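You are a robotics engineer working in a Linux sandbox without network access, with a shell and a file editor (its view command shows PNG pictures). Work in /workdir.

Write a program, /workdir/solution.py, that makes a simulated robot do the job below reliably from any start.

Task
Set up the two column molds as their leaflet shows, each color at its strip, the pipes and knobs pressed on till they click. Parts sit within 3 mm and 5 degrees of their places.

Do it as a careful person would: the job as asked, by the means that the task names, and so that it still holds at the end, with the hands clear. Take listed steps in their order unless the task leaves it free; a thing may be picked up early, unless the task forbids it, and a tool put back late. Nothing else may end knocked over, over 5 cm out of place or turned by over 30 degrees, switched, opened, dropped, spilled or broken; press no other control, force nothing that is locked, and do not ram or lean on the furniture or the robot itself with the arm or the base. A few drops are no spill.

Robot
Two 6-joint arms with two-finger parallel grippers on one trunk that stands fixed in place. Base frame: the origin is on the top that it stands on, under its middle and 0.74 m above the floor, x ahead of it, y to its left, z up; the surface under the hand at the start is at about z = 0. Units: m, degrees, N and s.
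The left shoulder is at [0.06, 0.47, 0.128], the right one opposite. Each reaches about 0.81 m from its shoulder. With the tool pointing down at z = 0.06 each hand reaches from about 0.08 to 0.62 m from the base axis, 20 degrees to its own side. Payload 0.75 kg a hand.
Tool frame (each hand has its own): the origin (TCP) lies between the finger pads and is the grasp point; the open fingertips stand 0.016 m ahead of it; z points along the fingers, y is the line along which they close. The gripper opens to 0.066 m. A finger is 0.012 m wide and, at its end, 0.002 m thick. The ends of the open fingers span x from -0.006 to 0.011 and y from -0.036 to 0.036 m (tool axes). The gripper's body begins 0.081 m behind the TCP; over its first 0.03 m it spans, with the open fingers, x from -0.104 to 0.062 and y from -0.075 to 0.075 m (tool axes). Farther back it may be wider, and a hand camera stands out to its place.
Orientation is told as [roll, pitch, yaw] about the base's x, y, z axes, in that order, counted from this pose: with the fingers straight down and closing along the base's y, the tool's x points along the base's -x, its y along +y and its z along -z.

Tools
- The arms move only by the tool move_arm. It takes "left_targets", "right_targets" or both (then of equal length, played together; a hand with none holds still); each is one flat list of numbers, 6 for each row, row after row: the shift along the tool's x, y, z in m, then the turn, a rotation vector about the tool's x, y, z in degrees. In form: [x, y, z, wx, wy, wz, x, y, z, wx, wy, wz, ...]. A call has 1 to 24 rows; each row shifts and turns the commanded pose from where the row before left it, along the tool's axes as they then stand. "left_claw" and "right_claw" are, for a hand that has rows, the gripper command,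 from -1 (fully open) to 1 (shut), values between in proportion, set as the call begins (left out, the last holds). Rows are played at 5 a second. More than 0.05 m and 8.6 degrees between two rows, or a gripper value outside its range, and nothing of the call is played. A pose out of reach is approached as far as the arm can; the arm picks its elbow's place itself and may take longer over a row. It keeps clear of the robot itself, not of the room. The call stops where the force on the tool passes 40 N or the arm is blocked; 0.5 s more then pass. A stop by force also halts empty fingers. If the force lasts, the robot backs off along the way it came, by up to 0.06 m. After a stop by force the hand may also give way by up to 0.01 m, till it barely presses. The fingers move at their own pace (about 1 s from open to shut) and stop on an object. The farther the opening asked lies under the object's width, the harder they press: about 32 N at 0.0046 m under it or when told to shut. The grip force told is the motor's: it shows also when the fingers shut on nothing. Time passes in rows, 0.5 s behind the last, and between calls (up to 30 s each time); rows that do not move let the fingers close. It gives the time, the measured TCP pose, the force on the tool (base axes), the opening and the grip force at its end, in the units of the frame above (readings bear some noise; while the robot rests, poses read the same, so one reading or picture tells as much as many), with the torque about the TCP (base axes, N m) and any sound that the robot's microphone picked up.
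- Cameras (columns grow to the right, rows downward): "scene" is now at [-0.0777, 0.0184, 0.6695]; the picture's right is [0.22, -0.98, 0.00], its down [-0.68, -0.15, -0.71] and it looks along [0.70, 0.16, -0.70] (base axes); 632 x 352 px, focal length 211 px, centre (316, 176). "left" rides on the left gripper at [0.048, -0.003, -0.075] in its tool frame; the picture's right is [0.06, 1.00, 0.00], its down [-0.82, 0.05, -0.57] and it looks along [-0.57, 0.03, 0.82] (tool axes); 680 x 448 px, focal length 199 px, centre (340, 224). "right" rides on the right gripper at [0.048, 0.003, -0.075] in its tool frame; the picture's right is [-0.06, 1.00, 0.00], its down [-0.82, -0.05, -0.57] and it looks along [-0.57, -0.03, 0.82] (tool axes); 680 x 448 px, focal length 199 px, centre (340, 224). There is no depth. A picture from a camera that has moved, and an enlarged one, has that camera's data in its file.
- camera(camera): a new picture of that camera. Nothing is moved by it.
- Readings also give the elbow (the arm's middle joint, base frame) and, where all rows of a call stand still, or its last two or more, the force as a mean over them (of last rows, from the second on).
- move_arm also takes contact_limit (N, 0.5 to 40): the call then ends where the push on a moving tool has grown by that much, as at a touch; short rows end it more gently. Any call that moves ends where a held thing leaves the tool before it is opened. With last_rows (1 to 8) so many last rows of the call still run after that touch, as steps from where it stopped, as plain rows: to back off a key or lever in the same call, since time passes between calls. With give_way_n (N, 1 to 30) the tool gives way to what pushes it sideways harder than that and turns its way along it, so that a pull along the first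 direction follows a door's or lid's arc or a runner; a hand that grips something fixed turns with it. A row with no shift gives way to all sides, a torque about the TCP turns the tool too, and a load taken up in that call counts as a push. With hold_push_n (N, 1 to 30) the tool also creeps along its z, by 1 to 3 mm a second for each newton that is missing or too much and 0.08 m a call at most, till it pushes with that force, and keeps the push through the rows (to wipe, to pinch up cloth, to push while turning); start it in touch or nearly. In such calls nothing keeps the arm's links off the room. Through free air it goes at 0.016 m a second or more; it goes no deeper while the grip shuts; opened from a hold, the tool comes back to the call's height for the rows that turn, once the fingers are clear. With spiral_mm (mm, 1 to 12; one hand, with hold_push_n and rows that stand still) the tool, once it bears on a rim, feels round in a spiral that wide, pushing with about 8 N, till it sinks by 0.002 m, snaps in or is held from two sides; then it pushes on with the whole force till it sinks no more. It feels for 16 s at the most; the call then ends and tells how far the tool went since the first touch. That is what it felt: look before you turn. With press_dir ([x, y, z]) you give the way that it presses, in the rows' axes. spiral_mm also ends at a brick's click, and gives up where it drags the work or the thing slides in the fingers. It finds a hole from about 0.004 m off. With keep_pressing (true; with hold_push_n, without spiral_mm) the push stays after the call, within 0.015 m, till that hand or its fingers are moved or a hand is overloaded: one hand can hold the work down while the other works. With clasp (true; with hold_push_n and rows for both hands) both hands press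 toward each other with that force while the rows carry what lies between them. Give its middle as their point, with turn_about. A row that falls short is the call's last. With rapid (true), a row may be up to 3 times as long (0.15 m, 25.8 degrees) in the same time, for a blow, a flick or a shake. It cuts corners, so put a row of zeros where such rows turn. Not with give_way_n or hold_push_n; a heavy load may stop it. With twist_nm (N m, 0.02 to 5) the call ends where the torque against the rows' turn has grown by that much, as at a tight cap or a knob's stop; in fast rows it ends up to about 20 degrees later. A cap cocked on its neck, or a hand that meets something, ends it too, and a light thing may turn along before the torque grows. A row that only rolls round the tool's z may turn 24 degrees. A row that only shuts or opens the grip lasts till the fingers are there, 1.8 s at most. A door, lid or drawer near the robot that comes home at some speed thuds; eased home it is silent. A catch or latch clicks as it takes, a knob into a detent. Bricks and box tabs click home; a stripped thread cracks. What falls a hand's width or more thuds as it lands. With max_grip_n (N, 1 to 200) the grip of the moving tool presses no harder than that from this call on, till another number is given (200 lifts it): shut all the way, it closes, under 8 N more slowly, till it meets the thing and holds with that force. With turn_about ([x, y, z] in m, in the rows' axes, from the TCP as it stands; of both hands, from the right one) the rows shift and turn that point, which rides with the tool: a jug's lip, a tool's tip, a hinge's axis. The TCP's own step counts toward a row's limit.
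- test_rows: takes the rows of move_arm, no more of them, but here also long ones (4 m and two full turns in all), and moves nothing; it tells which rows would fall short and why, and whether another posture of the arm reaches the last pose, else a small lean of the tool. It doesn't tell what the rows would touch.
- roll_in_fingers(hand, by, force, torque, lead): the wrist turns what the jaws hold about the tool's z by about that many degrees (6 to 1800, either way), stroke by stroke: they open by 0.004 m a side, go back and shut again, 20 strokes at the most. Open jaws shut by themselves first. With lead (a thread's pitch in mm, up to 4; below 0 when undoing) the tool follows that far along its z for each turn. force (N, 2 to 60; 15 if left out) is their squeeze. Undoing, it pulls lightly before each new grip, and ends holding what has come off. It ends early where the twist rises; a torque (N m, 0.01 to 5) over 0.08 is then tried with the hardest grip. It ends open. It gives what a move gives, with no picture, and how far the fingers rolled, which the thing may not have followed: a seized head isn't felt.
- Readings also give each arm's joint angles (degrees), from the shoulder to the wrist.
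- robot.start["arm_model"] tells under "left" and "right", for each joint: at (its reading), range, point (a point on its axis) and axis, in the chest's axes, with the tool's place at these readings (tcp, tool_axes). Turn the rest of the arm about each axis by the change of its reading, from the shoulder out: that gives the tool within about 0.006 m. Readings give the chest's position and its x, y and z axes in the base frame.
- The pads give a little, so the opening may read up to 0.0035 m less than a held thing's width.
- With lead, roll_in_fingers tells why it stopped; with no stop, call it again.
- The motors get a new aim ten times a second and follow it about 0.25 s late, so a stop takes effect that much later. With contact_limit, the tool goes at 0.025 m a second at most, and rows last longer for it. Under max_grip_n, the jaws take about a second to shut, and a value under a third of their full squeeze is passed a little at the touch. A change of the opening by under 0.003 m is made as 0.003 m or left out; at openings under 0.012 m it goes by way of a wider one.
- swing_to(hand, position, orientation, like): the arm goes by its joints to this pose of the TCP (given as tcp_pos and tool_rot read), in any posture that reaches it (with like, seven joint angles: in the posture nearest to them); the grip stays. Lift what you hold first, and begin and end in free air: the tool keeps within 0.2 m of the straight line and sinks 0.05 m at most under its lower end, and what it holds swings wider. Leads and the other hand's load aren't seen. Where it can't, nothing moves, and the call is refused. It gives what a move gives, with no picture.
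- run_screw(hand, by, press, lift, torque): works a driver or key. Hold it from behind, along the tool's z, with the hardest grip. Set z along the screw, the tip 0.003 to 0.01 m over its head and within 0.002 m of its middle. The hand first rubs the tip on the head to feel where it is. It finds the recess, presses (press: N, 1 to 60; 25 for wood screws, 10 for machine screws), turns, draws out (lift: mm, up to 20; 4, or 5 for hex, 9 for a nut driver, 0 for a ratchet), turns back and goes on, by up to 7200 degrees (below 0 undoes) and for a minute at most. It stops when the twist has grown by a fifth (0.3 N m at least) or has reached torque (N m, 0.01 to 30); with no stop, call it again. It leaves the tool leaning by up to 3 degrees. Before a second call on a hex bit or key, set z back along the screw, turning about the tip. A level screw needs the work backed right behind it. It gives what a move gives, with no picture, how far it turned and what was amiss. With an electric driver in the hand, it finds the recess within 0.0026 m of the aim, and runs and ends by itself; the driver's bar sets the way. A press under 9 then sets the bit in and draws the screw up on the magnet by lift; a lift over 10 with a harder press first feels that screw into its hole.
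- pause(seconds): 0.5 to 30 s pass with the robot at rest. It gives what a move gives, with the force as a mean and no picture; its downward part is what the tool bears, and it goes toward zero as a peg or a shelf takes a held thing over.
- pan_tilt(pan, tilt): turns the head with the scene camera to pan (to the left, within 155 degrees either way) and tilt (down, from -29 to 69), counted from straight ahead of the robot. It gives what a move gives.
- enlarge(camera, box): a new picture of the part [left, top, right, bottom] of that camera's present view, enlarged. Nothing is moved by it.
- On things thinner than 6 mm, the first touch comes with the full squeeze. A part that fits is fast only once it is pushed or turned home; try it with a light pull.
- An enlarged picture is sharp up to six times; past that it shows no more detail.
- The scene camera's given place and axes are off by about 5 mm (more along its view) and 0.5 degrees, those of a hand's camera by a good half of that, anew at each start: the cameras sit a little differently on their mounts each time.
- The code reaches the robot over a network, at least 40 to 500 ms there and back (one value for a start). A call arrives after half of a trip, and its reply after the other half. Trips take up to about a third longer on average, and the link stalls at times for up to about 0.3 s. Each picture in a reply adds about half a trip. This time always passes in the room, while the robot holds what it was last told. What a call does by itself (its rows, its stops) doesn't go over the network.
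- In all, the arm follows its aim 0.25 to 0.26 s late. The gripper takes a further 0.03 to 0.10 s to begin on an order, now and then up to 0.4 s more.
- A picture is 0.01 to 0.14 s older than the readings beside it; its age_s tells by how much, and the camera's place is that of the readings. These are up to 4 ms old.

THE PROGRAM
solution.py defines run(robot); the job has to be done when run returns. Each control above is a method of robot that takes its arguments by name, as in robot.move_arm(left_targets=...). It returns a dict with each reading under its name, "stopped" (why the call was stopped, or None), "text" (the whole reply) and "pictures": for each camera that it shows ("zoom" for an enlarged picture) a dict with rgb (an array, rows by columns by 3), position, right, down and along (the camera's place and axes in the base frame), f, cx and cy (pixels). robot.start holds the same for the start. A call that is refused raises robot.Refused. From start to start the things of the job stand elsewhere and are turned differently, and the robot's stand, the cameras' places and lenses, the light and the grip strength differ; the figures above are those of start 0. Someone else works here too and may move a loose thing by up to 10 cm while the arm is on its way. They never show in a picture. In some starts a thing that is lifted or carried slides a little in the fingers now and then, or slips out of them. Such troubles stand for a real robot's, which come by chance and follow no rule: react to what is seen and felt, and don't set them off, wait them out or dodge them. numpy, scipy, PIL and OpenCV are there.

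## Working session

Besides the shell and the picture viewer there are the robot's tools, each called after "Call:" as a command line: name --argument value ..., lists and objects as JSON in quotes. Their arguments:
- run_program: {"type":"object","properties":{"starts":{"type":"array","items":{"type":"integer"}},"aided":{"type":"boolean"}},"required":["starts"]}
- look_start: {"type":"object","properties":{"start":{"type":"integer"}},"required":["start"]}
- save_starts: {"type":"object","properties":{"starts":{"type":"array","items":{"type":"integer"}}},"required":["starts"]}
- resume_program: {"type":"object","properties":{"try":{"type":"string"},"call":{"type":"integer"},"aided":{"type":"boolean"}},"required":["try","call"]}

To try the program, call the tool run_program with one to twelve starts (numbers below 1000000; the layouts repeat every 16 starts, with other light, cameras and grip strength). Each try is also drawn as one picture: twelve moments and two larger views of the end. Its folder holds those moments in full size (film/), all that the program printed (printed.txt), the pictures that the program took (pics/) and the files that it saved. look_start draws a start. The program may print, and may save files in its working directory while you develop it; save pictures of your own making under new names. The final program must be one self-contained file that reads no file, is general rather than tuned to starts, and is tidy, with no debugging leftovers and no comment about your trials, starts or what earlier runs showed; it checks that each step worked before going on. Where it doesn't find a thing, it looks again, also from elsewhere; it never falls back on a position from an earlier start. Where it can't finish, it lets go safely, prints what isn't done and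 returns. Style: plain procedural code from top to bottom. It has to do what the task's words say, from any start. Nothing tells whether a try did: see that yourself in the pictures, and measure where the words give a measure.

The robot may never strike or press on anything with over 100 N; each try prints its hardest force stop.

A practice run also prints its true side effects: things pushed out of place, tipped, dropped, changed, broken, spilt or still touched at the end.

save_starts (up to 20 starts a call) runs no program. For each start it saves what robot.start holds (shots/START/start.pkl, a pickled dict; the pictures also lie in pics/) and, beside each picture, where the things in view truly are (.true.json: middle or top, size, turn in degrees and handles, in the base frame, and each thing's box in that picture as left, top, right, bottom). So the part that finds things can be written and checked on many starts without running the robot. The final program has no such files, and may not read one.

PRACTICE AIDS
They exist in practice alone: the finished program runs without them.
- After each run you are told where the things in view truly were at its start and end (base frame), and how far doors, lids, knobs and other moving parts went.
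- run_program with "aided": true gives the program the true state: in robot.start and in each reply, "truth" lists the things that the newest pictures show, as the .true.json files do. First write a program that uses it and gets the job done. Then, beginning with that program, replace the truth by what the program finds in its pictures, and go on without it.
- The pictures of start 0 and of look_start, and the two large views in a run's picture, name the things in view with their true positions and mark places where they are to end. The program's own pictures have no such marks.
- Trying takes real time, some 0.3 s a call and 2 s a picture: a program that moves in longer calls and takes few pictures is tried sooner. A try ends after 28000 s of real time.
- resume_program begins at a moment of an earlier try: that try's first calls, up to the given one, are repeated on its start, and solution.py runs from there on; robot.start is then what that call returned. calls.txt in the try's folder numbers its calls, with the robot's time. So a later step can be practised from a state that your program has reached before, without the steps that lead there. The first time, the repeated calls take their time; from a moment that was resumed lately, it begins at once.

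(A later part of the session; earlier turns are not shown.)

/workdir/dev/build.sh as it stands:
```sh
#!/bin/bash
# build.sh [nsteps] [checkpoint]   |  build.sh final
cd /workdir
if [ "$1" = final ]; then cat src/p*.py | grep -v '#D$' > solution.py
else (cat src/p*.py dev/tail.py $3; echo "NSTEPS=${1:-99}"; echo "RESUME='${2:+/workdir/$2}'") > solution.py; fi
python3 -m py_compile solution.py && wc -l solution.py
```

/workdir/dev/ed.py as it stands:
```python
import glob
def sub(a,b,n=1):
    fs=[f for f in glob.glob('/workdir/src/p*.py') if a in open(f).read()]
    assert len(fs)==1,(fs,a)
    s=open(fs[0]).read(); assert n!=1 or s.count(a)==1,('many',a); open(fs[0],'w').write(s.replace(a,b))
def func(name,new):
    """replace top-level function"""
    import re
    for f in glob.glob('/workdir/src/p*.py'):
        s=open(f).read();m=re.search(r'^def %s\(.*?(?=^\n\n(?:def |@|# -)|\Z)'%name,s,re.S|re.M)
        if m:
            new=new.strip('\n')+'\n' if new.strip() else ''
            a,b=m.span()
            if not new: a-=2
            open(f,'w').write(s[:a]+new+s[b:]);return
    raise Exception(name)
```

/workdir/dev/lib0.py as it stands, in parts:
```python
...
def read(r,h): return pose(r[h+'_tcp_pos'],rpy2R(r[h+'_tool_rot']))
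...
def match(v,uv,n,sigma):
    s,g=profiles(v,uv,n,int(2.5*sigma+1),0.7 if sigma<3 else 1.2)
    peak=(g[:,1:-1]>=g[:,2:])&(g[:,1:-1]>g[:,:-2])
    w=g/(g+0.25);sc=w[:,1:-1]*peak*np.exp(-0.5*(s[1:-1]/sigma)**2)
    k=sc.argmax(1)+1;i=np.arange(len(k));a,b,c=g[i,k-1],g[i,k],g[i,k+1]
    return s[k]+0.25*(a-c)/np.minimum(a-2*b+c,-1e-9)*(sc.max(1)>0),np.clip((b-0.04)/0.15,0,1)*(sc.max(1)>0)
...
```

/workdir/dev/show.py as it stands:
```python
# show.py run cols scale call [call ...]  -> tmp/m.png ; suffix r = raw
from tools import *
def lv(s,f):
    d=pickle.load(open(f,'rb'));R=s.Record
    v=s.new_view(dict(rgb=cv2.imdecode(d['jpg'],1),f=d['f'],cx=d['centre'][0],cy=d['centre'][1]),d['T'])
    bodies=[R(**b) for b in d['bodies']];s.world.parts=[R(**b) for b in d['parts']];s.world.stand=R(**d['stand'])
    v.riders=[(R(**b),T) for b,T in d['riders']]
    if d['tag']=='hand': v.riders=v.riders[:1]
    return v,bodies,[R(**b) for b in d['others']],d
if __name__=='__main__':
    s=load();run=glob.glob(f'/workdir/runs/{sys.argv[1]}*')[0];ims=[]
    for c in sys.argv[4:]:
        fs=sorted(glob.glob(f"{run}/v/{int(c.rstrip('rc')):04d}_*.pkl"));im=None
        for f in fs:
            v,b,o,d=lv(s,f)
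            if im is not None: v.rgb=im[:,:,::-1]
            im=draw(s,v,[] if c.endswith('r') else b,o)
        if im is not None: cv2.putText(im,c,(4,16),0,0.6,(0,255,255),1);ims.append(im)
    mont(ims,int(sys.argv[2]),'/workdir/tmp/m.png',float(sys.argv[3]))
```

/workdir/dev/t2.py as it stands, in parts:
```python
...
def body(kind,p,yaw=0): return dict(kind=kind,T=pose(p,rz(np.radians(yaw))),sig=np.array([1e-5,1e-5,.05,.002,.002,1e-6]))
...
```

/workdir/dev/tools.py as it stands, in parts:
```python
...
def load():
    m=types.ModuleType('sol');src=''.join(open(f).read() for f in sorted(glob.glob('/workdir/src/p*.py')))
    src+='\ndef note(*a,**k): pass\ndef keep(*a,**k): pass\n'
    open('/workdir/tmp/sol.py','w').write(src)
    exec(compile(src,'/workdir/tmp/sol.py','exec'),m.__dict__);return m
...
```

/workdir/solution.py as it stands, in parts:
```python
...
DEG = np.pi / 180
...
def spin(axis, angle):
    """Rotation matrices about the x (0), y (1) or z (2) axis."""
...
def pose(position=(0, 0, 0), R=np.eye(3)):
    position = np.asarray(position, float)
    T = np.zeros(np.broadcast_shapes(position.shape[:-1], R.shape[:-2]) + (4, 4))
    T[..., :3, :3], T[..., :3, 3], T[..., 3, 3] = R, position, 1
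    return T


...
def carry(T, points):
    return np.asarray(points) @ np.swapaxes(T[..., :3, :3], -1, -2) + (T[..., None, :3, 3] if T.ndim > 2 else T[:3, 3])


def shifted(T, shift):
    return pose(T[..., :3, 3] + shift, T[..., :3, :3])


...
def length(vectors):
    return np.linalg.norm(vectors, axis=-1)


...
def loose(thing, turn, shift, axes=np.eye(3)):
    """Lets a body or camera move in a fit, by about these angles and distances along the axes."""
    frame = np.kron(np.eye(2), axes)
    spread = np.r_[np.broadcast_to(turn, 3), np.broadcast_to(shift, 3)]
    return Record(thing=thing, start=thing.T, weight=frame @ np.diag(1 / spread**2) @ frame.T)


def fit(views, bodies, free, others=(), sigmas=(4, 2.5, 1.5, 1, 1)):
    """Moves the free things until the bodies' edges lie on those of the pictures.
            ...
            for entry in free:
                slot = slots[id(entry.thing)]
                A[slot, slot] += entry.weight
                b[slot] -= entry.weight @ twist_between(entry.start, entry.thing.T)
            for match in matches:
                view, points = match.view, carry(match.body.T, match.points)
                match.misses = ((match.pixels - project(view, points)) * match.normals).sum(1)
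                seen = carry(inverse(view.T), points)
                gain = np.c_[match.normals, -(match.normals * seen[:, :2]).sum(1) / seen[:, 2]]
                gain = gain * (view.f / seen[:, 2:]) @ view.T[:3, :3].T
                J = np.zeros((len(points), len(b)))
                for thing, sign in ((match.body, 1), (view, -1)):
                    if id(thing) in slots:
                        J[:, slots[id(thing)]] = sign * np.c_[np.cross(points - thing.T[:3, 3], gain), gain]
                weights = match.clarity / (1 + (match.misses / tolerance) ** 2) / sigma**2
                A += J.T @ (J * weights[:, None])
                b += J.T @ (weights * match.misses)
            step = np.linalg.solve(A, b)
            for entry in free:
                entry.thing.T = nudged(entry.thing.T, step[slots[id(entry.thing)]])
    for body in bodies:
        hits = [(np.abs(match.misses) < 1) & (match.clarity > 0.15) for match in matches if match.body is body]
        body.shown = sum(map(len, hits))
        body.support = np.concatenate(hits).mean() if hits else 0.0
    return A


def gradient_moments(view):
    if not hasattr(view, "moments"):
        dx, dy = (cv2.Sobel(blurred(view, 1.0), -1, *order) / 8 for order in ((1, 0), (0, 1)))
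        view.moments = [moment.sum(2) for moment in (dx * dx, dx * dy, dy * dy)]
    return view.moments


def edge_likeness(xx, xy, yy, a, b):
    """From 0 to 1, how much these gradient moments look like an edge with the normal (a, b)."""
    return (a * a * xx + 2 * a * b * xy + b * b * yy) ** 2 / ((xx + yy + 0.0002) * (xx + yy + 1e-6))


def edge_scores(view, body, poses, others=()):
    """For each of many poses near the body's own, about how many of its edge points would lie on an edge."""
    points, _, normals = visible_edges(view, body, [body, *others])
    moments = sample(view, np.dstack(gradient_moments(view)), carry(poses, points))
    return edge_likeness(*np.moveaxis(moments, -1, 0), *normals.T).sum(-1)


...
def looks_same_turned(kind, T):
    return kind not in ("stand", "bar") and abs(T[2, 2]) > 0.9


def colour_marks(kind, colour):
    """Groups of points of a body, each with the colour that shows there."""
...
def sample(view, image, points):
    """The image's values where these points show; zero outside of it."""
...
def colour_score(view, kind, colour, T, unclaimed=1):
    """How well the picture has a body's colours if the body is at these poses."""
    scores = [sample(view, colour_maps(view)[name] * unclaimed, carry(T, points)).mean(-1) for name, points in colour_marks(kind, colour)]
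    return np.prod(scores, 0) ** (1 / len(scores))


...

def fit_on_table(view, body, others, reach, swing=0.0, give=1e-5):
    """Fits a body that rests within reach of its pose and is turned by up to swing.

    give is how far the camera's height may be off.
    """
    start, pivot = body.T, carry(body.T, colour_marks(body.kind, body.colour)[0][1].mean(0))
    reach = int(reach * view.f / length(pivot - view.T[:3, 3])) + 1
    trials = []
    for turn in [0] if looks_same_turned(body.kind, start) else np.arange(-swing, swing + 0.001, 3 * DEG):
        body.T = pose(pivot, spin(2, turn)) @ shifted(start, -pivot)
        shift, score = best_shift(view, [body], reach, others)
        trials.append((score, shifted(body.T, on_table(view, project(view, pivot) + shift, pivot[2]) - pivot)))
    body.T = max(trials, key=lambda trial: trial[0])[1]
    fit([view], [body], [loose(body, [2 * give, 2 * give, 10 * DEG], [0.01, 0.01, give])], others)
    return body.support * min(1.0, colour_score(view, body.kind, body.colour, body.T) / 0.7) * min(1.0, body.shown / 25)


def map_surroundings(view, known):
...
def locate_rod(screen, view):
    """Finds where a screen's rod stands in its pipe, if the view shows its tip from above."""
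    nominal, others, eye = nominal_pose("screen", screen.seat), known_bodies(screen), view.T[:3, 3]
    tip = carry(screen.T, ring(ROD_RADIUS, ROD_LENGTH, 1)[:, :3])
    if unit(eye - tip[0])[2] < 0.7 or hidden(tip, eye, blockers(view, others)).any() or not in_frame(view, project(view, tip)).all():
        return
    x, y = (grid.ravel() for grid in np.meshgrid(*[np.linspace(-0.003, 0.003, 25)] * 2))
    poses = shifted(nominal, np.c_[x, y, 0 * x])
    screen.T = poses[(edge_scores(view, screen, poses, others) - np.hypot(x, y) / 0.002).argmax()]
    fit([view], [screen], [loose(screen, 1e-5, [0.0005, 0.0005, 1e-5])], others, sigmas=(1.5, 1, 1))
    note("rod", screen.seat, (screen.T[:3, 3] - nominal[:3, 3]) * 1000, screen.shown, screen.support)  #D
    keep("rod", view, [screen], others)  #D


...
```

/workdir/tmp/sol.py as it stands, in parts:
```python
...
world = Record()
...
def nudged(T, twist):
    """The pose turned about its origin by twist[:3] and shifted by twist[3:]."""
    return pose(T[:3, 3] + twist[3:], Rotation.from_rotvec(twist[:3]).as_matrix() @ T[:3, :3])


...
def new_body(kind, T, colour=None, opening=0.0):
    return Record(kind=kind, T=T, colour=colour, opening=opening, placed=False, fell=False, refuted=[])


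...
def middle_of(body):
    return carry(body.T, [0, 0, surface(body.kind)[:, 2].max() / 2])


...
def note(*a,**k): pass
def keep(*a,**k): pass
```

```bash
cd /workdir/dev && python3 show.py 020_start11 3 0.7 54 59 74 80 80r 120 && python3 - <<'E'
import pickle,glob
for c in (80,92,120,132,177):
    for f in glob.glob('/workdir/runs/020_start11/v/%04d_*.pkl'%c):
        d=pickle.load(open(f,'rb'))
        print(c,[(t.get('middle'),t.get('tipped'),t.get('turn_deg')) for t in d['truth'] if 'cup' in str(t.get('name'))][:2])
print(d['truth'][0])
E
```

```text
80 [(None, None, None), (None, None, None)]
92 [(None, None, None), (None, None, None)]
120 [(None, None, None), (None, None, None)]
132 [(None, None, None), (None, None, None)]
177 [(None, None, None), (None, None, None)]
{'name': 'pipe end cup', 'centre': [0.365, 0.054, 0.048], 'size': [0.056, 0.056, 0.024], 'yaw': -97.0, 'tilt': 0, 'foot_top_z': [0.036, 0.06]}
```

View /workdir/tmp/m.png

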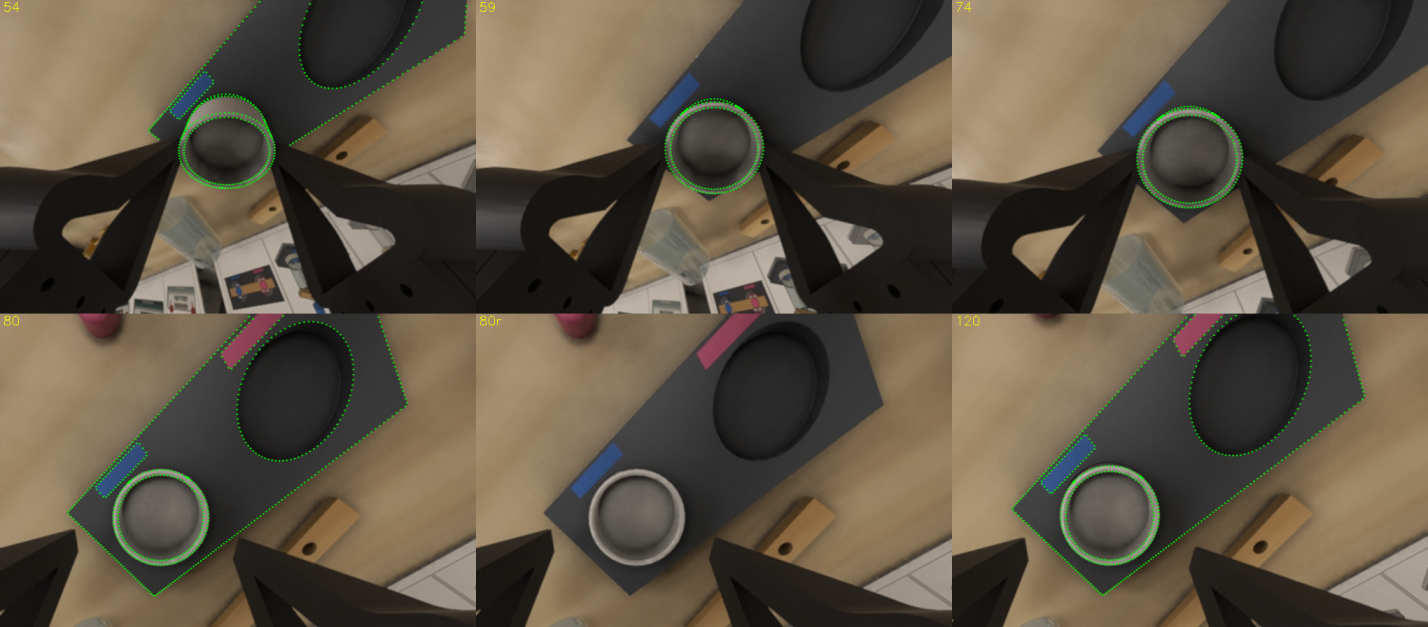

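```bash
cd /workdir/dev && python3 - <<'E'
import pickle,glob
for c in (80,92,120,132,135,177):
    for f in glob.glob('/workdir/runs/020_start11/v/%04d_*.pkl'%c):
        d=pickle.load(open(f,'rb'))
        print(c,[(t.get('centre'),t.get('tilt'),t.get('foot_top_z')) for t in d['truth'] if 'cup' in str(t.get('name'))][:2])
E
cat crop.py | head -20; sed -n '139,175p' ../runs/020_start11/log.txt | grep -v search | cut -c1-170
```

```text
80 [([0.42, 0.271, 0.012], 0, [0.0, 0.024]), ([0.365, 0.055, 0.024], 0, [0.012, 0.036])]
92 [([0.42, 0.271, 0.012], 0, [0.0, 0.024]), ([0.365, 0.055, 0.024], 0, [0.012, 0.036])]
120 [([0.42, 0.271, 0.012], 0, [0.0, 0.024]), ([0.365, 0.054, 0.024], 0, [0.012, 0.036])]
132 [([0.42, 0.271, 0.012], 0, [0.0, 0.024]), ([0.365, 0.054, 0.024], 0, [0.012, 0.036])]
135 [([0.42, 0.271, 0.012], 0, [0.0, 0.024]), ([0.365, 0.054, 0.024], 0, [0.012, 0.036])]
177 [([0.365, 0.054, 0.048], 0, [0.036, 0.06]), ([0.365, 0.055, 0.024], 0, [0.012, 0.036])]
# crop.py run kind size cols call[o]...   close-ups of a body; suffix o = overlay
from show import *
s=load();ims=[];run=glob.glob(f'/workdir/runs/{sys.argv[1]}*')[0];kind=sys.argv[2];S=int(sys.argv[3])
for c in sys.argv[5:]:
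    for f in sorted(glob.glob(f"{run}/v/{int(c.rstrip('o')):04d}_*")):
        v,b,o,d=lv(s,f);x=[x for x in b if x.kind==kind]
        if not x: continue
        uv=s.project(v,s.points_of(x[0]));m=(uv.min(0)+uv.max(0))/2;r=(uv.max(0)-uv.min(0)).max()/2+10;k=S/2/r
        im=cv2.warpAffine(np.ascontiguousarray(v.rgb[:,:,::-1]),np.array([[k,0,S/2-0.5-k*(m[0]-.5)],[0,k,S/2-0.5-k*(m[1]-.5)]]),(S,S),flags=cv2.INTER_CUBIC)
        if c.endswith('o'):
            for u in s.visible_edges(v,x[0],[*b,*o])[1]: cv2.circle(im,tuple(map(int,((u-m)*k+S/2-.5)*16)),20,(0,255,0),-1,cv2.LINE_AA,4)
        cv2.putText(im,c,(4,16),0,0.6,(0,255,255),1);ims.append(im);break
mont(ims,int(sys.argv[4]),'/workdir/tmp/m.png',1)
114 entry cup 0 [0.098 0.093 0.136] [-0.0 0.1 -2.6] [-0.9 1.4 0.4]
116 lowered [-0.7 0.9 1.2] [-5.5 6.4 6.0]
119   glide [-0.258 -0.274 0.177] [0.567 0.388 0.430]
120 sight [0.202 0.091 0.084] [0.528 -0.578 0.157] ((stand 342 0.98) (cup 186 0.532))
120 placed cup blue [0.250 0.020 0.042] 0.002 0.532
120 TROUBLE it doesn't sit in its place
121   glide [0.146 0.226 -0.207] [0.01 0.27 -0.67]
122   travel 1 [-0.388 0.275 0.053] [-2.6 0.7 -1.6]
125 follow [-0.000 0.000 0.000 0.000 -0.000 0.000] 0.98
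125 lost cup grey 0.95 inf
132 plan cup blue left 0.00 2.35 True
134   travel 1 [0.333 -0.263 0.000] [-0.546 -0.409 -0.171]
135 look cup [-0.157 -0.164 0.387] [-0.1 0.6 1.5] 0.624 218
135 TROUBLE it was not where it had been seen
136   glide [-0.017 0.059 0.069] [0.093 -0.077 0.579]
137   travel 1 [-0.366 0.270 0.172] [-0.75 0.43 -0.59]
140 follow [-0.000 0.000 0.000 0.000 -0.000 0.000] 0.95
146 plan cup blue left 0.00 1.82 True
```

```bash
cd /workdir/dev && python3 crop.py 020_start11 cup 400 3 80 80o 135o 120o 44o 41o; grep -h "placed" ../runs/019*/log.txt ../runs/020*/log.txt | awk '{k=$3; s=$NF; a[k]=a[k]" "s} END{for(k in a)print k,a[k]}'
```

```text
screen  1.00 1.00 1.00 1.00 0.95 1.00 0.88 1.00 0.95 1.00 1.00 1.00 0.90 1.00 1.00 1.00 0.93 1.00 1.00 1.00 0.93 1.00 0.95 1.00 0.83 1.00
pipe  0.72 0.71 0.76 0.80 0.81 0.77 0.80 0.76 0.80 0.75 0.74 0.71 0.679 0.690 0.634 0.75 0.77 0.83 0.570 0.78 0.84 0.83 0.78 0.80 0.80 0.77
knob  0.98 0.97 0.98 0.94 1.00 0.98 1.00 0.98 0.92 0.98 1.00 0.98 0.88 0.98 0.93 0.95 1.00 0.92 0.97 0.94 1.00 1.00 1.00 0.95
cup  0.98 0.91 0.97 0.95 0.99 0.98 0.96 0.98 0.94 0.93 0.97 0.96 0.97 0.97 0.538 0.532 0.492 0.85 0.97 0.94 0.94 1.00 0.96 0.98 0.97 0.97 0.98 0.96 0.97
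bar  0.99 0.98 1.00 0.97 0.99 0.98 0.98 0.95 0.98 0.97 0.96 0.97
```

View /workdir/tmp/m.png

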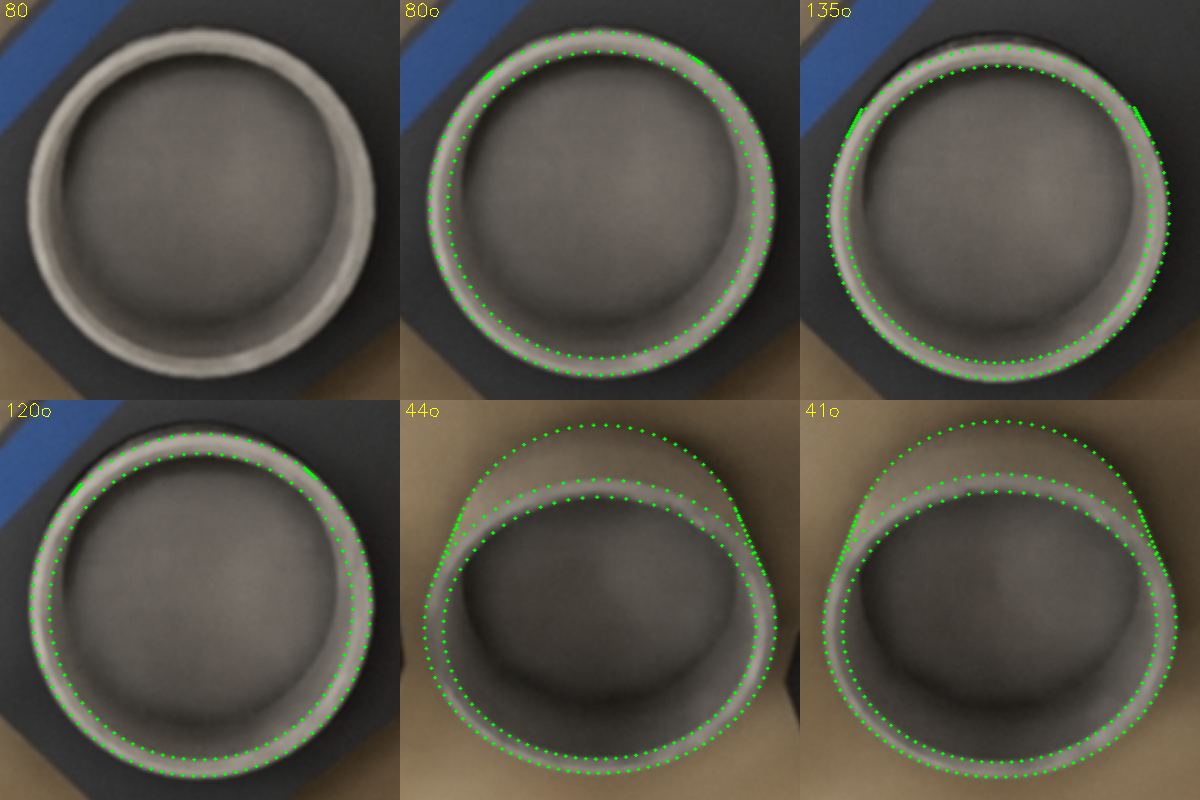

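```bash
cd /workdir && for d in runs/019* runs/020*; do grep -h " entry \|no entry" $d/log.txt | grep -v "^[0-9]* entry [a-z]* 0 \[-\?[012]\.[0-9]* -\?[012]\.[0-9]* " | sed "s|^|$(basename $d | cut -c10-) |" ; done | cut -c1-120
```

```text
0 61 entry cup 0 [-8.9 -4.7 0.1] [0.7 -1.0 -3.1] [-1.6 2.0 5.2]
0 349 no entry knob 0 [1.9 -0.9 -0.9] [-4.9 4.5 4.7]
0 354 entry knob 1 [1.2 1.5 -0.5] [-0.4 0.5 -4.5] [0.4 -0.8 2.3]
3 60 no entry cup 0 [-0.3 -1.1 -1.8] [-0.9 0.5 1.9]
3 66 entry cup 1 [-0.8 1.0 0.0] [-0.8 -1.3 -4.7] [-3.7 -8.3 0.1]
4 55 no entry cup 0 [0.9 -0.6 -2.7] [-5.5 7.0 6.8]
4 67 entry cup 1 [-1.9 -1.3 0.6] [-0.7 0.7 -5.3] [-1.6 2.5 1.2]
6 54 no entry cup 0 [-0.5 0.5 -5.3] [-2.5 4.0 2.2]
6 63 no entry cup 1 [0.3 -0.6 -2.9] [0.1 -0.7 5.4]
6 76 entry cup 2 [3.3 2.4 0.1] [-0.7 1.1 -4.7] [-3.7 4.8 2.9]
6 76 no entry cup 2 [-0.7 1.1 -4.7] [-3.7 4.8 2.9]
6 87 entry cup 3 [2.1 2.0 -0.0] [-0.5 -0.4 -4.1] [0.6 -1.8 1.9]
6 117 entry cup 0 [-7.3 -7.0 -0.3] [2.2 -3.0 -2.5] [-3.5 3.7 6.5]
6 117 no entry cup 0 [2.2 -3.0 -2.5] [-3.5 3.7 6.5]
6 131 entry cup 1 [-2.5 -2.3 -0.3] [0.6 -0.0 -3.1] [-0.5 1.3 1.9]
6 131 no entry cup 1 [0.6 -0.0 -3.1] [-0.5 1.3 1.9]
6 140 entry cup 2 [-4.9 -5.5 0.4] [1.4 -0.5 -2.6] [-2.3 2.1 7.4]
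6 140 no entry cup 2 [1.4 -0.5 -2.6] [-2.3 2.1 7.4]
6 155 entry cup 3 [-2.2 -2.5 0.2] [-0.9 -0.7 -5.4] [-1.7 0.8 2.9]
6 155 no entry cup 3 [-0.9 -0.7 -5.4] [-1.7 0.8 2.9]
6 163 entry cup 4 [-0.7 -1.1 0.4] [-0.5 0.6 -4.5] [-2.2 3.0 0.9]
6 346 no entry screen 0 [1.0 -1.7 -1.8] [-2.4 3.8 0.9]
6 353 no entry screen 1 [-0.9 -0.2 -1.4] [-2.1 3.8 3.8]
6 359 entry screen 2 [0.292 0.300 -0.487] [-0.5 0.2 -4.8] [0.1 -0.3 2.2]
10 426 no entry knob 0 [1.2 -0.8 -0.3] [1.6 -2.0 13.6]
10 433 entry knob 1 [1.7 1.4 -0.4] [-1.2 -1.6 -7.1] [-4.6 5.9 -2.0]
11 59 entry cup 0 [-9.6 -9.9 -0.1] [0.9 -1.5 -4.5] [-5.4 6.0 3.0]
11 59 no entry cup 0 [0.9 -1.5 -4.5] [-5.4 6.0 3.0]
11 74 entry cup 1 [-5.6 -4.4 0.3] [-0.2 -0.1 -3.9] [-3.0 3.8 0.0]
12 91 entry cup 0 [-4.2 2.7 0.1] [-0.8 -0.9 -3.9] [-2.9 -4.0 2.9]
12 91 no entry cup 0 [-0.8 -0.9 -3.9] [-2.9 -4.0 2.9]
12 106 entry cup 1 [1.9 -1.4 1.3] [1.0 1.0 -5.3] [-0.6 1.1 2.6]
12 138 no entry cup 0 [-0.6 -0.2 -2.9] [2.0 -1.1 4.6]
12 144 entry cup 1 [0.68 0.74 -0.28] [-0.2 0.6 -4.2] [-0.6 -0.4 1.5]
13 342 no entry knob 0 [0.6 1.0 0.1] [-4.1 3.7 11.1]
13 347 entry knob 1 [0.43 0.66 0.11] [0.2 -1.4 -4.2] [-2.0 2.2 -0.5]
15 59 entry cup 0 [-3.3 -2.2 -0.3] [-0.0 -0.8 -5.9] [-1.8 1.9 1.2]
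15 441 no entry knob 0 [2.6 -1.3 -0.5] [0.9 -2.3 10.3]
15 450 no entry knob 1 [-1.4 -0.7 0.1] [-4.0 5.6 7.6]
15 455 entry knob 2 [0.68 0.51 -0.63] [0.4 0.4 -3.0] [0.2 -1.1 2.0]
5 57 entry cup 0 [6.6 5.6 -0.3] [-1.9 2.6 -3.4] [-1.5 0.5 7.1]
5 57 no entry cup 0 [-1.9 2.6 -3.4] [-1.5 0.5 7.1]
5 72 entry cup 1 [3.9 3.0 0.3] [-1.0 0.9 -3.7] [0.5 0.4 1.2]
5 72 no entry cup 1 [-1.0 0.9 -3.7] [0.5 0.4 1.2]
5 84 entry cup 2 [2.6 1.9 0.2] [-0.6 0.8 -4.6] [1.4 -1.1 2.6]
5 84 no entry cup 2 [-0.6 0.8 -4.6] [1.4 -1.1 2.6]
5 91 no entry cup 3 [-1.1 0.7 -2.7] [-1.0 -0.2 3.9]
5 103 entry cup 4 [1.9 1.6 0.3] [0.2 0.8 -3.0] [-0.1 -0.9 3.7]
5 363 no entry knob 0 [-0.2 -1.7 0.3] [-2.5 4.0 6.2]
5 371 entry knob 1 [0.452 -0.061 0.059] [-1.1 -0.6 -3.5] [-2.9 2.5 -0.8]
9 213 no entry screen 0 [0.5 4.8 0.6] [-0.8 -1.6 7.8]
9 220 entry screen 1 [-0.512 0.338 0.124] [-1.6 -2.3 -7.3] [-2.9 -5.6 -2.6]
```

```bash
cd /workdir/dev && cat > t11.py <<'E'
import pickle,glob,re,sys,numpy as np
for run in sorted(glob.glob('/workdir/runs/019*')+glob.glob('/workdir/runs/020*')):
    L=open(run+'/log.txt').read().split('\n')
    for i,l in enumerate(L):
        m=re.match(r'(\d+) entry cup (\d)',l)
        if not m or m[2]!='0': continue
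        c=int(m[1]);d=pickle.load(open(run+'/v/%04d_hand.pkl'%c,'rb'))
        S=d['stand']['T'];T=d['bodies'][0]['T']
        side=[k for k,a in d['arms'].items() if a['in_hand'] is not None and np.linalg.norm(a['tool'][:3,3]-T[:3,3])<0.05][0]
        tool=d['arms'][side]['tool']
        prev=sorted(f for f in glob.glob(run+'/v/*_hand.pkl') if int(f[-13:-9])<c)[-1];p=pickle.load(open(prev,'rb'))
        T0=tool@p['arms'][side]['in_hand']
        x=np.cross(tool[:3,1],[0,0,1]);x/=np.linalg.norm(x)
        if T0[:3,2]@x<0:x=-x
        y=np.cross([0,0,1],x)
        seat=min((S@[0,s*.046,.022,1] for s in(-1,1)),key=lambda q:np.linalg.norm(q[:3]-T[:3,3]))[:3]
        f=lambda T:'foot %5.1f %5.1f %5.1f lean %5.1f %5.1f'%((T[:3,3]-seat)@x*1e3,(T[:3,3]-seat)@y*1e3,(T[2,3]-seat[2])*1e3,np.degrees(T[:3,2]@x),np.degrees(T[:3,2]@y))
        print(run[-7:],c,side[0],'cam side %+d'%np.sign(tool[:3,0]@x),'unswung:',f(T0),'| seen:',f(T),'MISS' if 'no entry' in L[i+1] else '')
E
python3 t11.py
```

```text
_start0 61 l cam side -1 unswung: foot  -2.0   0.2  -3.6 lean   5.9   0.1 | seen: foot   0.2   0.1  -3.1 lean  -5.1   0.6 
_start0 90 l cam side -1 unswung: foot  -1.4  -0.3  -4.5 lean   6.2  -0.1 | seen: foot  -1.5  -0.3  -4.3 lean   6.4  -0.2 
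_start2 58 l cam side -1 unswung: foot  -1.9  -0.1  -3.3 lean   5.9  -0.1 | seen: foot  -2.2   0.0  -3.1 lean   7.8  -0.2 
_start2 88 l cam side -1 unswung: foot  -1.7   0.2  -4.7 lean   6.1  -0.2 | seen: foot  -1.5   0.2  -4.6 lean   5.4  -0.3 
_start3 121 l cam side +1 unswung: foot   0.6   0.5  -4.6 lean   3.7  -0.1 | seen: foot   0.6   0.5  -4.6 lean   3.8  -0.0 
_start4 117 l cam side -1 unswung: foot  -1.3   0.2  -4.6 lean   5.8  -0.1 | seen: foot  -1.3   0.2  -4.5 lean   5.8  -0.2 
_start6 54 l cam side -1 unswung: foot  -1.6  -0.1  -3.5 lean   6.3  -0.1 | seen: foot  -1.7   0.0  -5.3 lean   8.5  -0.4 MISS
_start6 117 l cam side +1 unswung: foot  -1.7   0.5  -3.9 lean   3.9   0.0 | seen: foot  -4.6   0.6  -2.5 lean  14.9  -0.4 MISS
_start8 52 l cam side -1 unswung: foot  -1.8  -0.0  -3.3 lean   6.1   0.0 | seen: foot  -2.0   0.1  -3.1 lean   7.4  -0.3 
_start8 82 l cam side -1 unswung: foot  -1.5   0.1  -3.4 lean   6.0  -0.0 | seen: foot  -1.6   0.1  -3.3 lean   6.4  -0.1 
start10 55 l cam side -1 unswung: foot  -1.2  -0.5  -7.0 lean   6.0   0.1 | seen: foot  -1.3  -0.5  -6.8 lean   6.1   0.1 
start10 89 l cam side +1 unswung: foot  -0.7  -0.0  -3.3 lean   3.9   0.1 | seen: foot  -1.5  -0.0  -2.9 lean   7.2   0.1 
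start11 59 l cam side -1 unswung: foot  -1.9  -0.6  -5.5 lean   6.0   0.1 | seen: foot   0.7  -0.4  -4.5 lean  -8.7  -0.2 MISS
start11 114 l cam side -1 unswung: foot  -1.0   0.1  -3.1 lean   5.7  -0.1 | seen: foot  -1.1   0.1  -2.6 lean   5.1  -0.0 
start11 172 l cam side -1 unswung: foot  -0.9   0.3  -3.4 lean   4.0   0.1 | seen: foot   5.6   1.0 -11.2 lean   2.1   0.2 
start12 91 r cam side -1 unswung: foot  -1.7   0.1  -4.0 lean   5.9  -0.1 | seen: foot  -2.2   0.2  -3.9 lean  10.0  -0.3 MISS
start13 58 l cam side -1 unswung: foot  -1.1   0.4  -5.4 lean   5.9  -0.2 | seen: foot  -1.2   0.4  -5.1 lean   6.0  -0.2 
start13 105 l cam side -1 unswung: foot  -1.8   0.1  -4.0 lean   5.7  -0.0 | seen: foot  -1.9   0.2  -3.8 lean   6.1  -0.1 
start14 58 r cam side -1 unswung: foot   0.1  -0.8  -5.4 lean   4.4   0.8 | seen: foot   0.0  -0.8  -5.2 lean   4.5   0.8 
start14 107 l cam side -1 unswung: foot  -1.0   0.5  -5.2 lean   6.5  -0.1 | seen: foot  -1.0   0.5  -5.1 lean   6.6  -0.2 
start15 59 l cam side -1 unswung: foot  -1.6  -0.5  -6.2 lean   6.0   0.0 | seen: foot  -0.3  -0.4  -5.9 lean   1.1  -0.2 
start15 88 l cam side -1 unswung: foot  -1.7   0.3  -6.1 lean   6.1  -0.0 | seen: foot  -1.8   0.3  -6.0 lean   6.1  -0.1 
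_start5 57 l cam side -1 unswung: foot  -2.3   0.4  -4.0 lean   6.3  -0.2 | seen: foot  -4.1   0.5  -3.4 lean  13.5  -0.8 MISS
_start5 138 l cam side +1 unswung: foot  -0.3   0.6  -4.4 lean   3.8   0.0 | seen: foot  -0.3   0.6  -4.4 lean   3.7   0.1 
_start9 54 l cam side -1 unswung: foot  -0.5   0.7  -4.5 lean   5.9  -0.0 | seen: foot  -0.6   0.7  -4.4 lean   6.1  -0.0 
_start9 85 l cam side -1 unswung: foot  -1.1   0.2  -5.2 lean   6.0   0.1 | seen: foot  -1.2   0.2  -5.1 lean   6.2   0.1 
```

```bash
cd /workdir/dev && cat > why.py <<'E'
# why.py RUN : for every "not where" trouble, the belief against the truth
import pickle,glob,re,sys,numpy as np
for run in sorted(glob.glob('/workdir/runs/%s*'%sys.argv[1])):
    L=open(run+'/log.txt').read().split('\n')
    for i,l in enumerate(L):
        if 'it was not where' in l:
            c=int(l.split()[0]);d=pickle.load(open(run+'/v/%04d_look.pkl'%c,'rb'));b=d['bodies'][0];T=b['T']
            mid=(T@[0,0,dict(cup=.012,pipe=.05,screen=.071,bar=.0075,knob=.01)[b['kind']],1])[:3]
            tr=[t for t in (d['truth'] or []) if b['kind'] in t['name'].split()[-1]]
            t=min(tr,key=lambda t:np.linalg.norm(t['centre']-mid)) if tr else None
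            n=1
            while 'travel' not in L[i-n]: n+=1
            print(run[-7:],c,b['kind'],'look#',sum(' look ' in x for x in L[i-n:i]),'sup %.2f'%b['support'],'lean',int(np.degrees(np.arccos(T[2,2].clip(-1,1)))),t and (np.round((t['centre']-mid)*1000),t['tilt']))
E
python3 why.py 020; python3 show.py 020_start15 4 0.55 102 177 195 217; cp ../tmp/m.png ../tmp/m1.png; python3 show.py 020_start10 4 0.55 120 182 399; python3 -c "
import cv2,numpy as np
a=cv2.imread('/workdir/tmp/m1.png');b=cv2.imread('/workdir/tmp/m.png');b=np.pad(b,((0,0),(0,a.shape[1]-b.shape[1]),(0,0)));cv2.imwrite('/workdir/tmp/m.png',np.vstack([a,b]))"
```

```text
start10 120 pipe look# 1 sup 0.43 lean 89 (array([-9., -9.,  3.]), 90)
start10 182 pipe look# 3 sup 0.45 lean 90 (array([-6.,  0.,  2.]), 90)
start10 399 knob look# 2 sup 0.00 lean 0 (array([-97., -32.,   1.]), 0)
start11 135 cup look# 1 sup 0.62 lean 5 (array([-1., -5., -4.]), 0)
start11 263 cup look# 1 sup 0.38 lean 0 (array([-108.,  385.,   13.]), 0)
start12 41 cup look# 2 sup 0.09 lean 0 (array([ 42., -55.,   1.]), 0)
start15 102 pipe look# 1 sup 0.50 lean 90 (array([1., 6., 4.]), 90)
start15 177 pipe look# 3 sup 0.37 lean 90 (array([1., 1., 1.]), 90)
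start15 195 pipe look# 3 sup 0.43 lean 90 (array([-49.,  13.,   2.]), 90)
start15 217 pipe look# 3 sup 0.40 lean 89 (array([11.,  1.,  1.]), 90)
```

View /workdir/tmp/m.png

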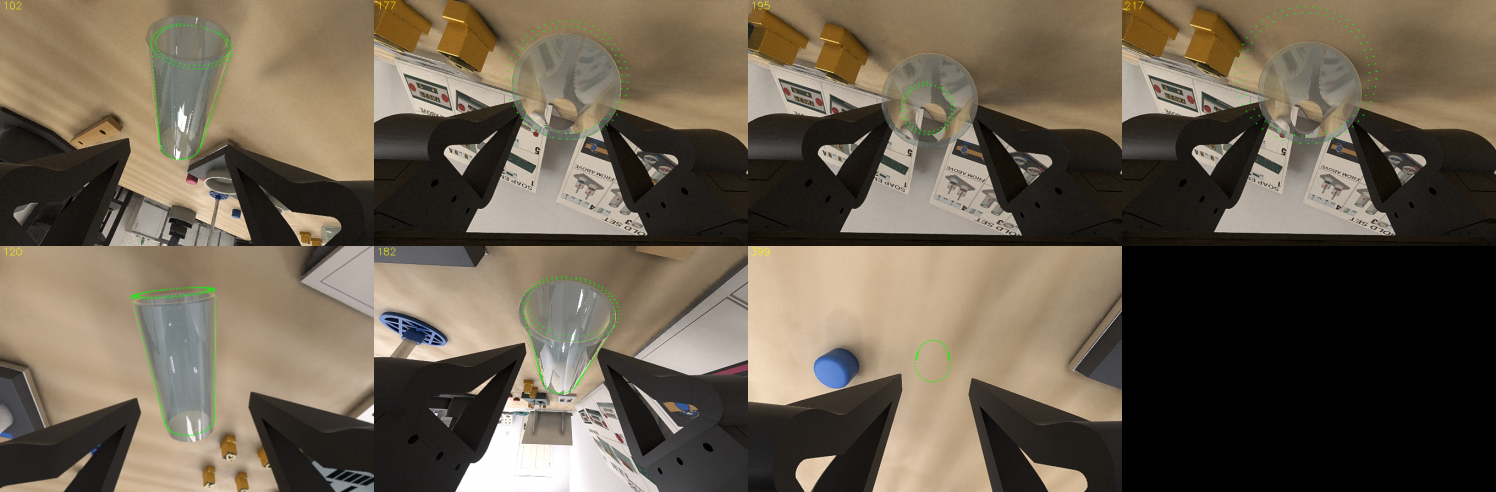

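```bash
cd /workdir && cp -r src tmp/src_ctx5a && cp solution.py tmp/sol_old.py && cat dev/tools.py | head -30 && sed -n '/STEP (screen blue)/,/plan screen/p' runs/020_start9/log.txt | cut -c1-150 && cat > /tmp/e2.py <<'E'
import sys; sys.path.insert(0,'/workdir/dev')
from ed import *
func('fit_on_table', '''
def fit_on_table(view, body, others, reach, swing=0.0, give=1e-5):
    """Fits a body that rests within reach of its pose and is turned by up to swing. Returns the merit of that fit.

    give is how far the camera's height may be off.
    """
    start, pivot = body.T, carry(body.T, colour_marks(body.kind, body.colour)[0][1].mean(0))
    shifts = level_grid(reach, 1.5 * length(pivot - view.T[:3, 3]) / view.f)
    trials = []
    for turn in [0] if looks_same_turned(body.kind, start) else np.arange(-swing, swing + 0.001, 3 * DEG):
        body.T = pose(pivot, spin(2, turn)) @ shifted(start, -pivot)
        scores = edge_scores(view, body, shifted(body.T, shifts), others)
        trials.append((scores.max(), shifted(body.T, shifts[scores.argmax()])))
    body.T = max(trials, key=lambda trial: trial[0])[1]
    fit([view], [body], [loose(body, [2 * give, 2 * give, 10 * DEG], [0.01, 0.01, give])], others)
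    return body.support * min(1.0, colour_score(view, body.kind, body.colour, body.T) / 0.7) * min(1.0, body.shown / 25)
''')
sub('''def fit_on_table(''','''def level_grid(reach, step):
    """Level shifts by up to reach either way."""
    x, y = np.meshgrid(*[np.linspace(-reach, reach, 2 * int(min(reach / step, 20)) + 3)] * 2)
    return np.c_[x.ravel(), y.ravel(), np.zeros(x.size)]


def fit_on_table(''')
sub('''    x, y = (grid.ravel() for grid in np.meshgrid(*[np.linspace(-0.003, 0.003, 25)] * 2))
    poses = shifted(nominal, np.c_[x, y, 0 * x])
    screen.T = poses[(edge_scores(view, screen, poses, others) - np.hypot(x, y) / 0.002).argmax()]
''','''    shifts = level_grid(0.003, 0.00027)
    screen.T = shifted(nominal, shifts[(edge_scores(view, screen, shifted(nominal, shifts), others) - length(shifts) / 0.002).argmax()])
''')
sub('''                gain = np.c_[match.normals''','''                match.near = np.abs(match.misses) < np.clip(0.0006 * view.f / seen[:, 2], 1, 2)
                gain = np.c_[match.normals''')
sub('''[(np.abs(match.misses) < 1) & (match.clarity > 0.15) for''','''[match.near & (match.clarity > 0.15) for''')
sub('''    moments = sample(view, np.dstack(gradient_moments(view)), carry(poses, points))
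    return edge_likeness(*np.moveaxis(moments, -1, 0), *normals.T).sum(-1)''','''    moments = sample(view, np.dstack(gradient_moments(view)), carry(poses, points))
    return edge_likeness(*np.moveaxis(moments, -1, 0), *normals.T).sum(-1)''')
E
python3 /tmp/e2.py; dev/build.sh
```

```text
import sys,pickle,glob,cv2,numpy as np,types
sys.path.insert(0,'/workdir/dev')
from mont import mont
np.set_printoptions(precision=3,suppress=True,linewidth=200)
def load():
    m=types.ModuleType('sol');src=''.join(open(f).read() for f in sorted(glob.glob('/workdir/src/p*.py')))
    src+='\ndef note(*a,**k): pass\ndef keep(*a,**k): pass\n'
    open('/workdir/tmp/sol.py','w').write(src)
    exec(compile(src,'/workdir/tmp/sol.py','exec'),m.__dict__);return m
def draw(s,v,bodies,others=(),k=1,crop=False,mask=False):
    im=cv2.resize(np.ascontiguousarray(v.rgb[:,:,::-1]),None,fx=k,fy=k,interpolation=cv2.INTER_CUBIC)
    U=[]
    for b in bodies:
        L,uv,n=s.visible_edges(v,b,[*bodies,*others]);U.append(uv)
        for u in uv: cv2.circle(im,tuple(map(int,((u*k-0.5)*16))),9,(0,255,0),-1,cv2.LINE_AA,4)
    if crop and len(np.vstack(U)):
        U=np.vstack(U)*k;a=np.maximum(U.min(0)-20,0).astype(int);b=(U.max(0)+20).astype(int);im=im[a[1]:b[1],a[0]:b[0]]
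    return im
def shape_fit(s,groups,free,names,sigmas=(3,2,1.5,1,1,1,1)):
    """groups: list of (view,bodies,others)"""
    slot={id(f.thing):6*i for i,f in enumerate(free)};N0=6*len(free);N=N0+len(names)
    for sigma in sigmas:
        A=np.zeros((N,N));y=np.zeros(N);A[range(N0,N),range(N0,N)]=[1/(0.1 if 'ENING' in n else 0.002)**2 for n in names];rs=[]
        for f in free:
            k=slot[id(f.thing)];A[k:k+6,k:k+6]+=f.weight;y[k:k+6]-=f.weight@s.twist_between(f.start,f.thing.T)
        for v,bodies,others in groups:
            cam=getattr(v,'cam',v);v.T=cam.T
            for b in bodies:
                L,uv,n=s.visible_edges(v,b,[*bodies,*others])
                if len(L)<5: continue
164 ==== STEP (screen blue) clock 202.70 real 204
165   travel 2 [0.127 0.173 0.179] [0.332 -0.038 0.352]
168 follow [-0.000 -0.000 0.000 0.000 -0.000 0.000] 0.91
168 lost bar tan 0.605 0.98
169 search bar tan [0.420 0.103 0.008] 0.039 0.76 0.83 52.32
169 search bar tan [0.420 0.103 0.008] 0.014 0.76 0.83 51.68
169 search bar tan [0.418 0.103 0.011] 90.02 0.449 0.467 -3.41
169 search bar tan [0.423 0.104 0.008] 179.97 0.77 0.80 17.99
169 TROUBLE it can't be reached
172 follow [-0.000 -0.000 -0.000 0.000 -0.000 0.000] 0.92
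173 search screen blue [0.325 -0.147 0.013] 96.99 0.541 0.541 3.10
174 search screen blue [0.273 -0.126 0.070] 0.144 1.00 1.00 56.08
174 plan screen blue right -30.00 2.15 True
1743 solution.py
```

```bash
cd /workdir && grep "search screen blue" runs/020_start9/log.txt | cut -c1-150; cd dev; cat > t12.py <<'E'
# old against new fit_on_table on stored close looks, from perturbed poses
from show import *
import time,re
s=load()
o=types.ModuleType('sol');exec(open('/workdir/tmp/sol_old.py').read().split('# ======== development')[0]+'\ndef note(*a): pass\ndef keep(*a): pass',o.__dict__)
rng=np.random.default_rng(0);res={}
for f in sorted(glob.glob('/workdir/runs/020*/v/*_look.pkl'))[::2]:
    v,b,ot,d=lv(s,f);o.world.parts=s.world.parts;b=b[0]
    if b.support<0.6: continue
    T=b.T;sh=np.r_[rng.uniform(-0.009,0.009,2),0.001*rng.normal()]
    for name,m in (('old',o),('new',s)):
        b.T=s.nudged(T,np.r_[0,0,0.03,sh]);t=time.time();m.fit_on_table(v,b,ot,0.012,3*s.DEG,0.002)
        res.setdefault((b.kind,name),[]).append((np.linalg.norm(s.middle_of(b)-s.middle_of(s.new_body(b.kind,T)))*1000,b.support,time.time()-t))
        b.T=s.nudged(T,np.r_[0,0,0.03,0.04*np.sign(sh[:2]),0]);m.fit_on_table(v,b,ot,0.005,3*s.DEG,0.002);res[b.kind,name][-1]+=(b.support,)
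for k in sorted(res):
    a=np.array(res[k]);print(k,len(a),'bad',(a[:,0]>1.5).sum(),'support min/med',np.percentile(a[a[:,0]<1.5,1],[0,50]),'t',a[:,2].mean().round(2),'away',np.percentile(a[:,3],[50,100]))
E
python3 t12.py
```

```text
10 search screen blue [0.325 -0.147 0.013] 96.99 0.667 0.667 7.75
173 search screen blue [0.325 -0.147 0.013] 96.99 0.541 0.541 3.10
174 search screen blue [0.273 -0.126 0.070] 0.144 1.00 1.00 56.08
('bar', 'new') 12 bad 0 support min/med [0.945 0.991] t 0.11 away [0.295 0.737]
('bar', 'old') 12 bad 1 support min/med [0.843 0.978] t 0.08 away [0.267 0.46 ]
('cup', 'new') 28 bad 1 support min/med [0.89  0.991] t 0.05 away [0.23  0.624]
('cup', 'old') 28 bad 4 support min/med [0.508 0.964] t 0.05 away [0.17  0.472]
('knob', 'new') 22 bad 0 support min/med [0.931 1.   ] t 0.02 away [0.094 0.947]
('knob', 'old') 22 bad 0 support min/med [0.879 0.983] t 0.04 away [0.052 0.727]
('pipe', 'new') 24 bad 4 support min/med [0.742 0.87 ] t 0.06 away [0.456 0.621]
('pipe', 'old') 24 bad 22 support min/med [0.681 0.741] t 0.06 away [0.364 0.516]
('screen', 'new') 21 bad 0 support min/med [0.912 0.981] t 0.02 away [0.211 0.609]
('screen', 'old') 21 bad 1 support min/med [0.887 0.966] t 0.04 away [0.18  0.519]
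```

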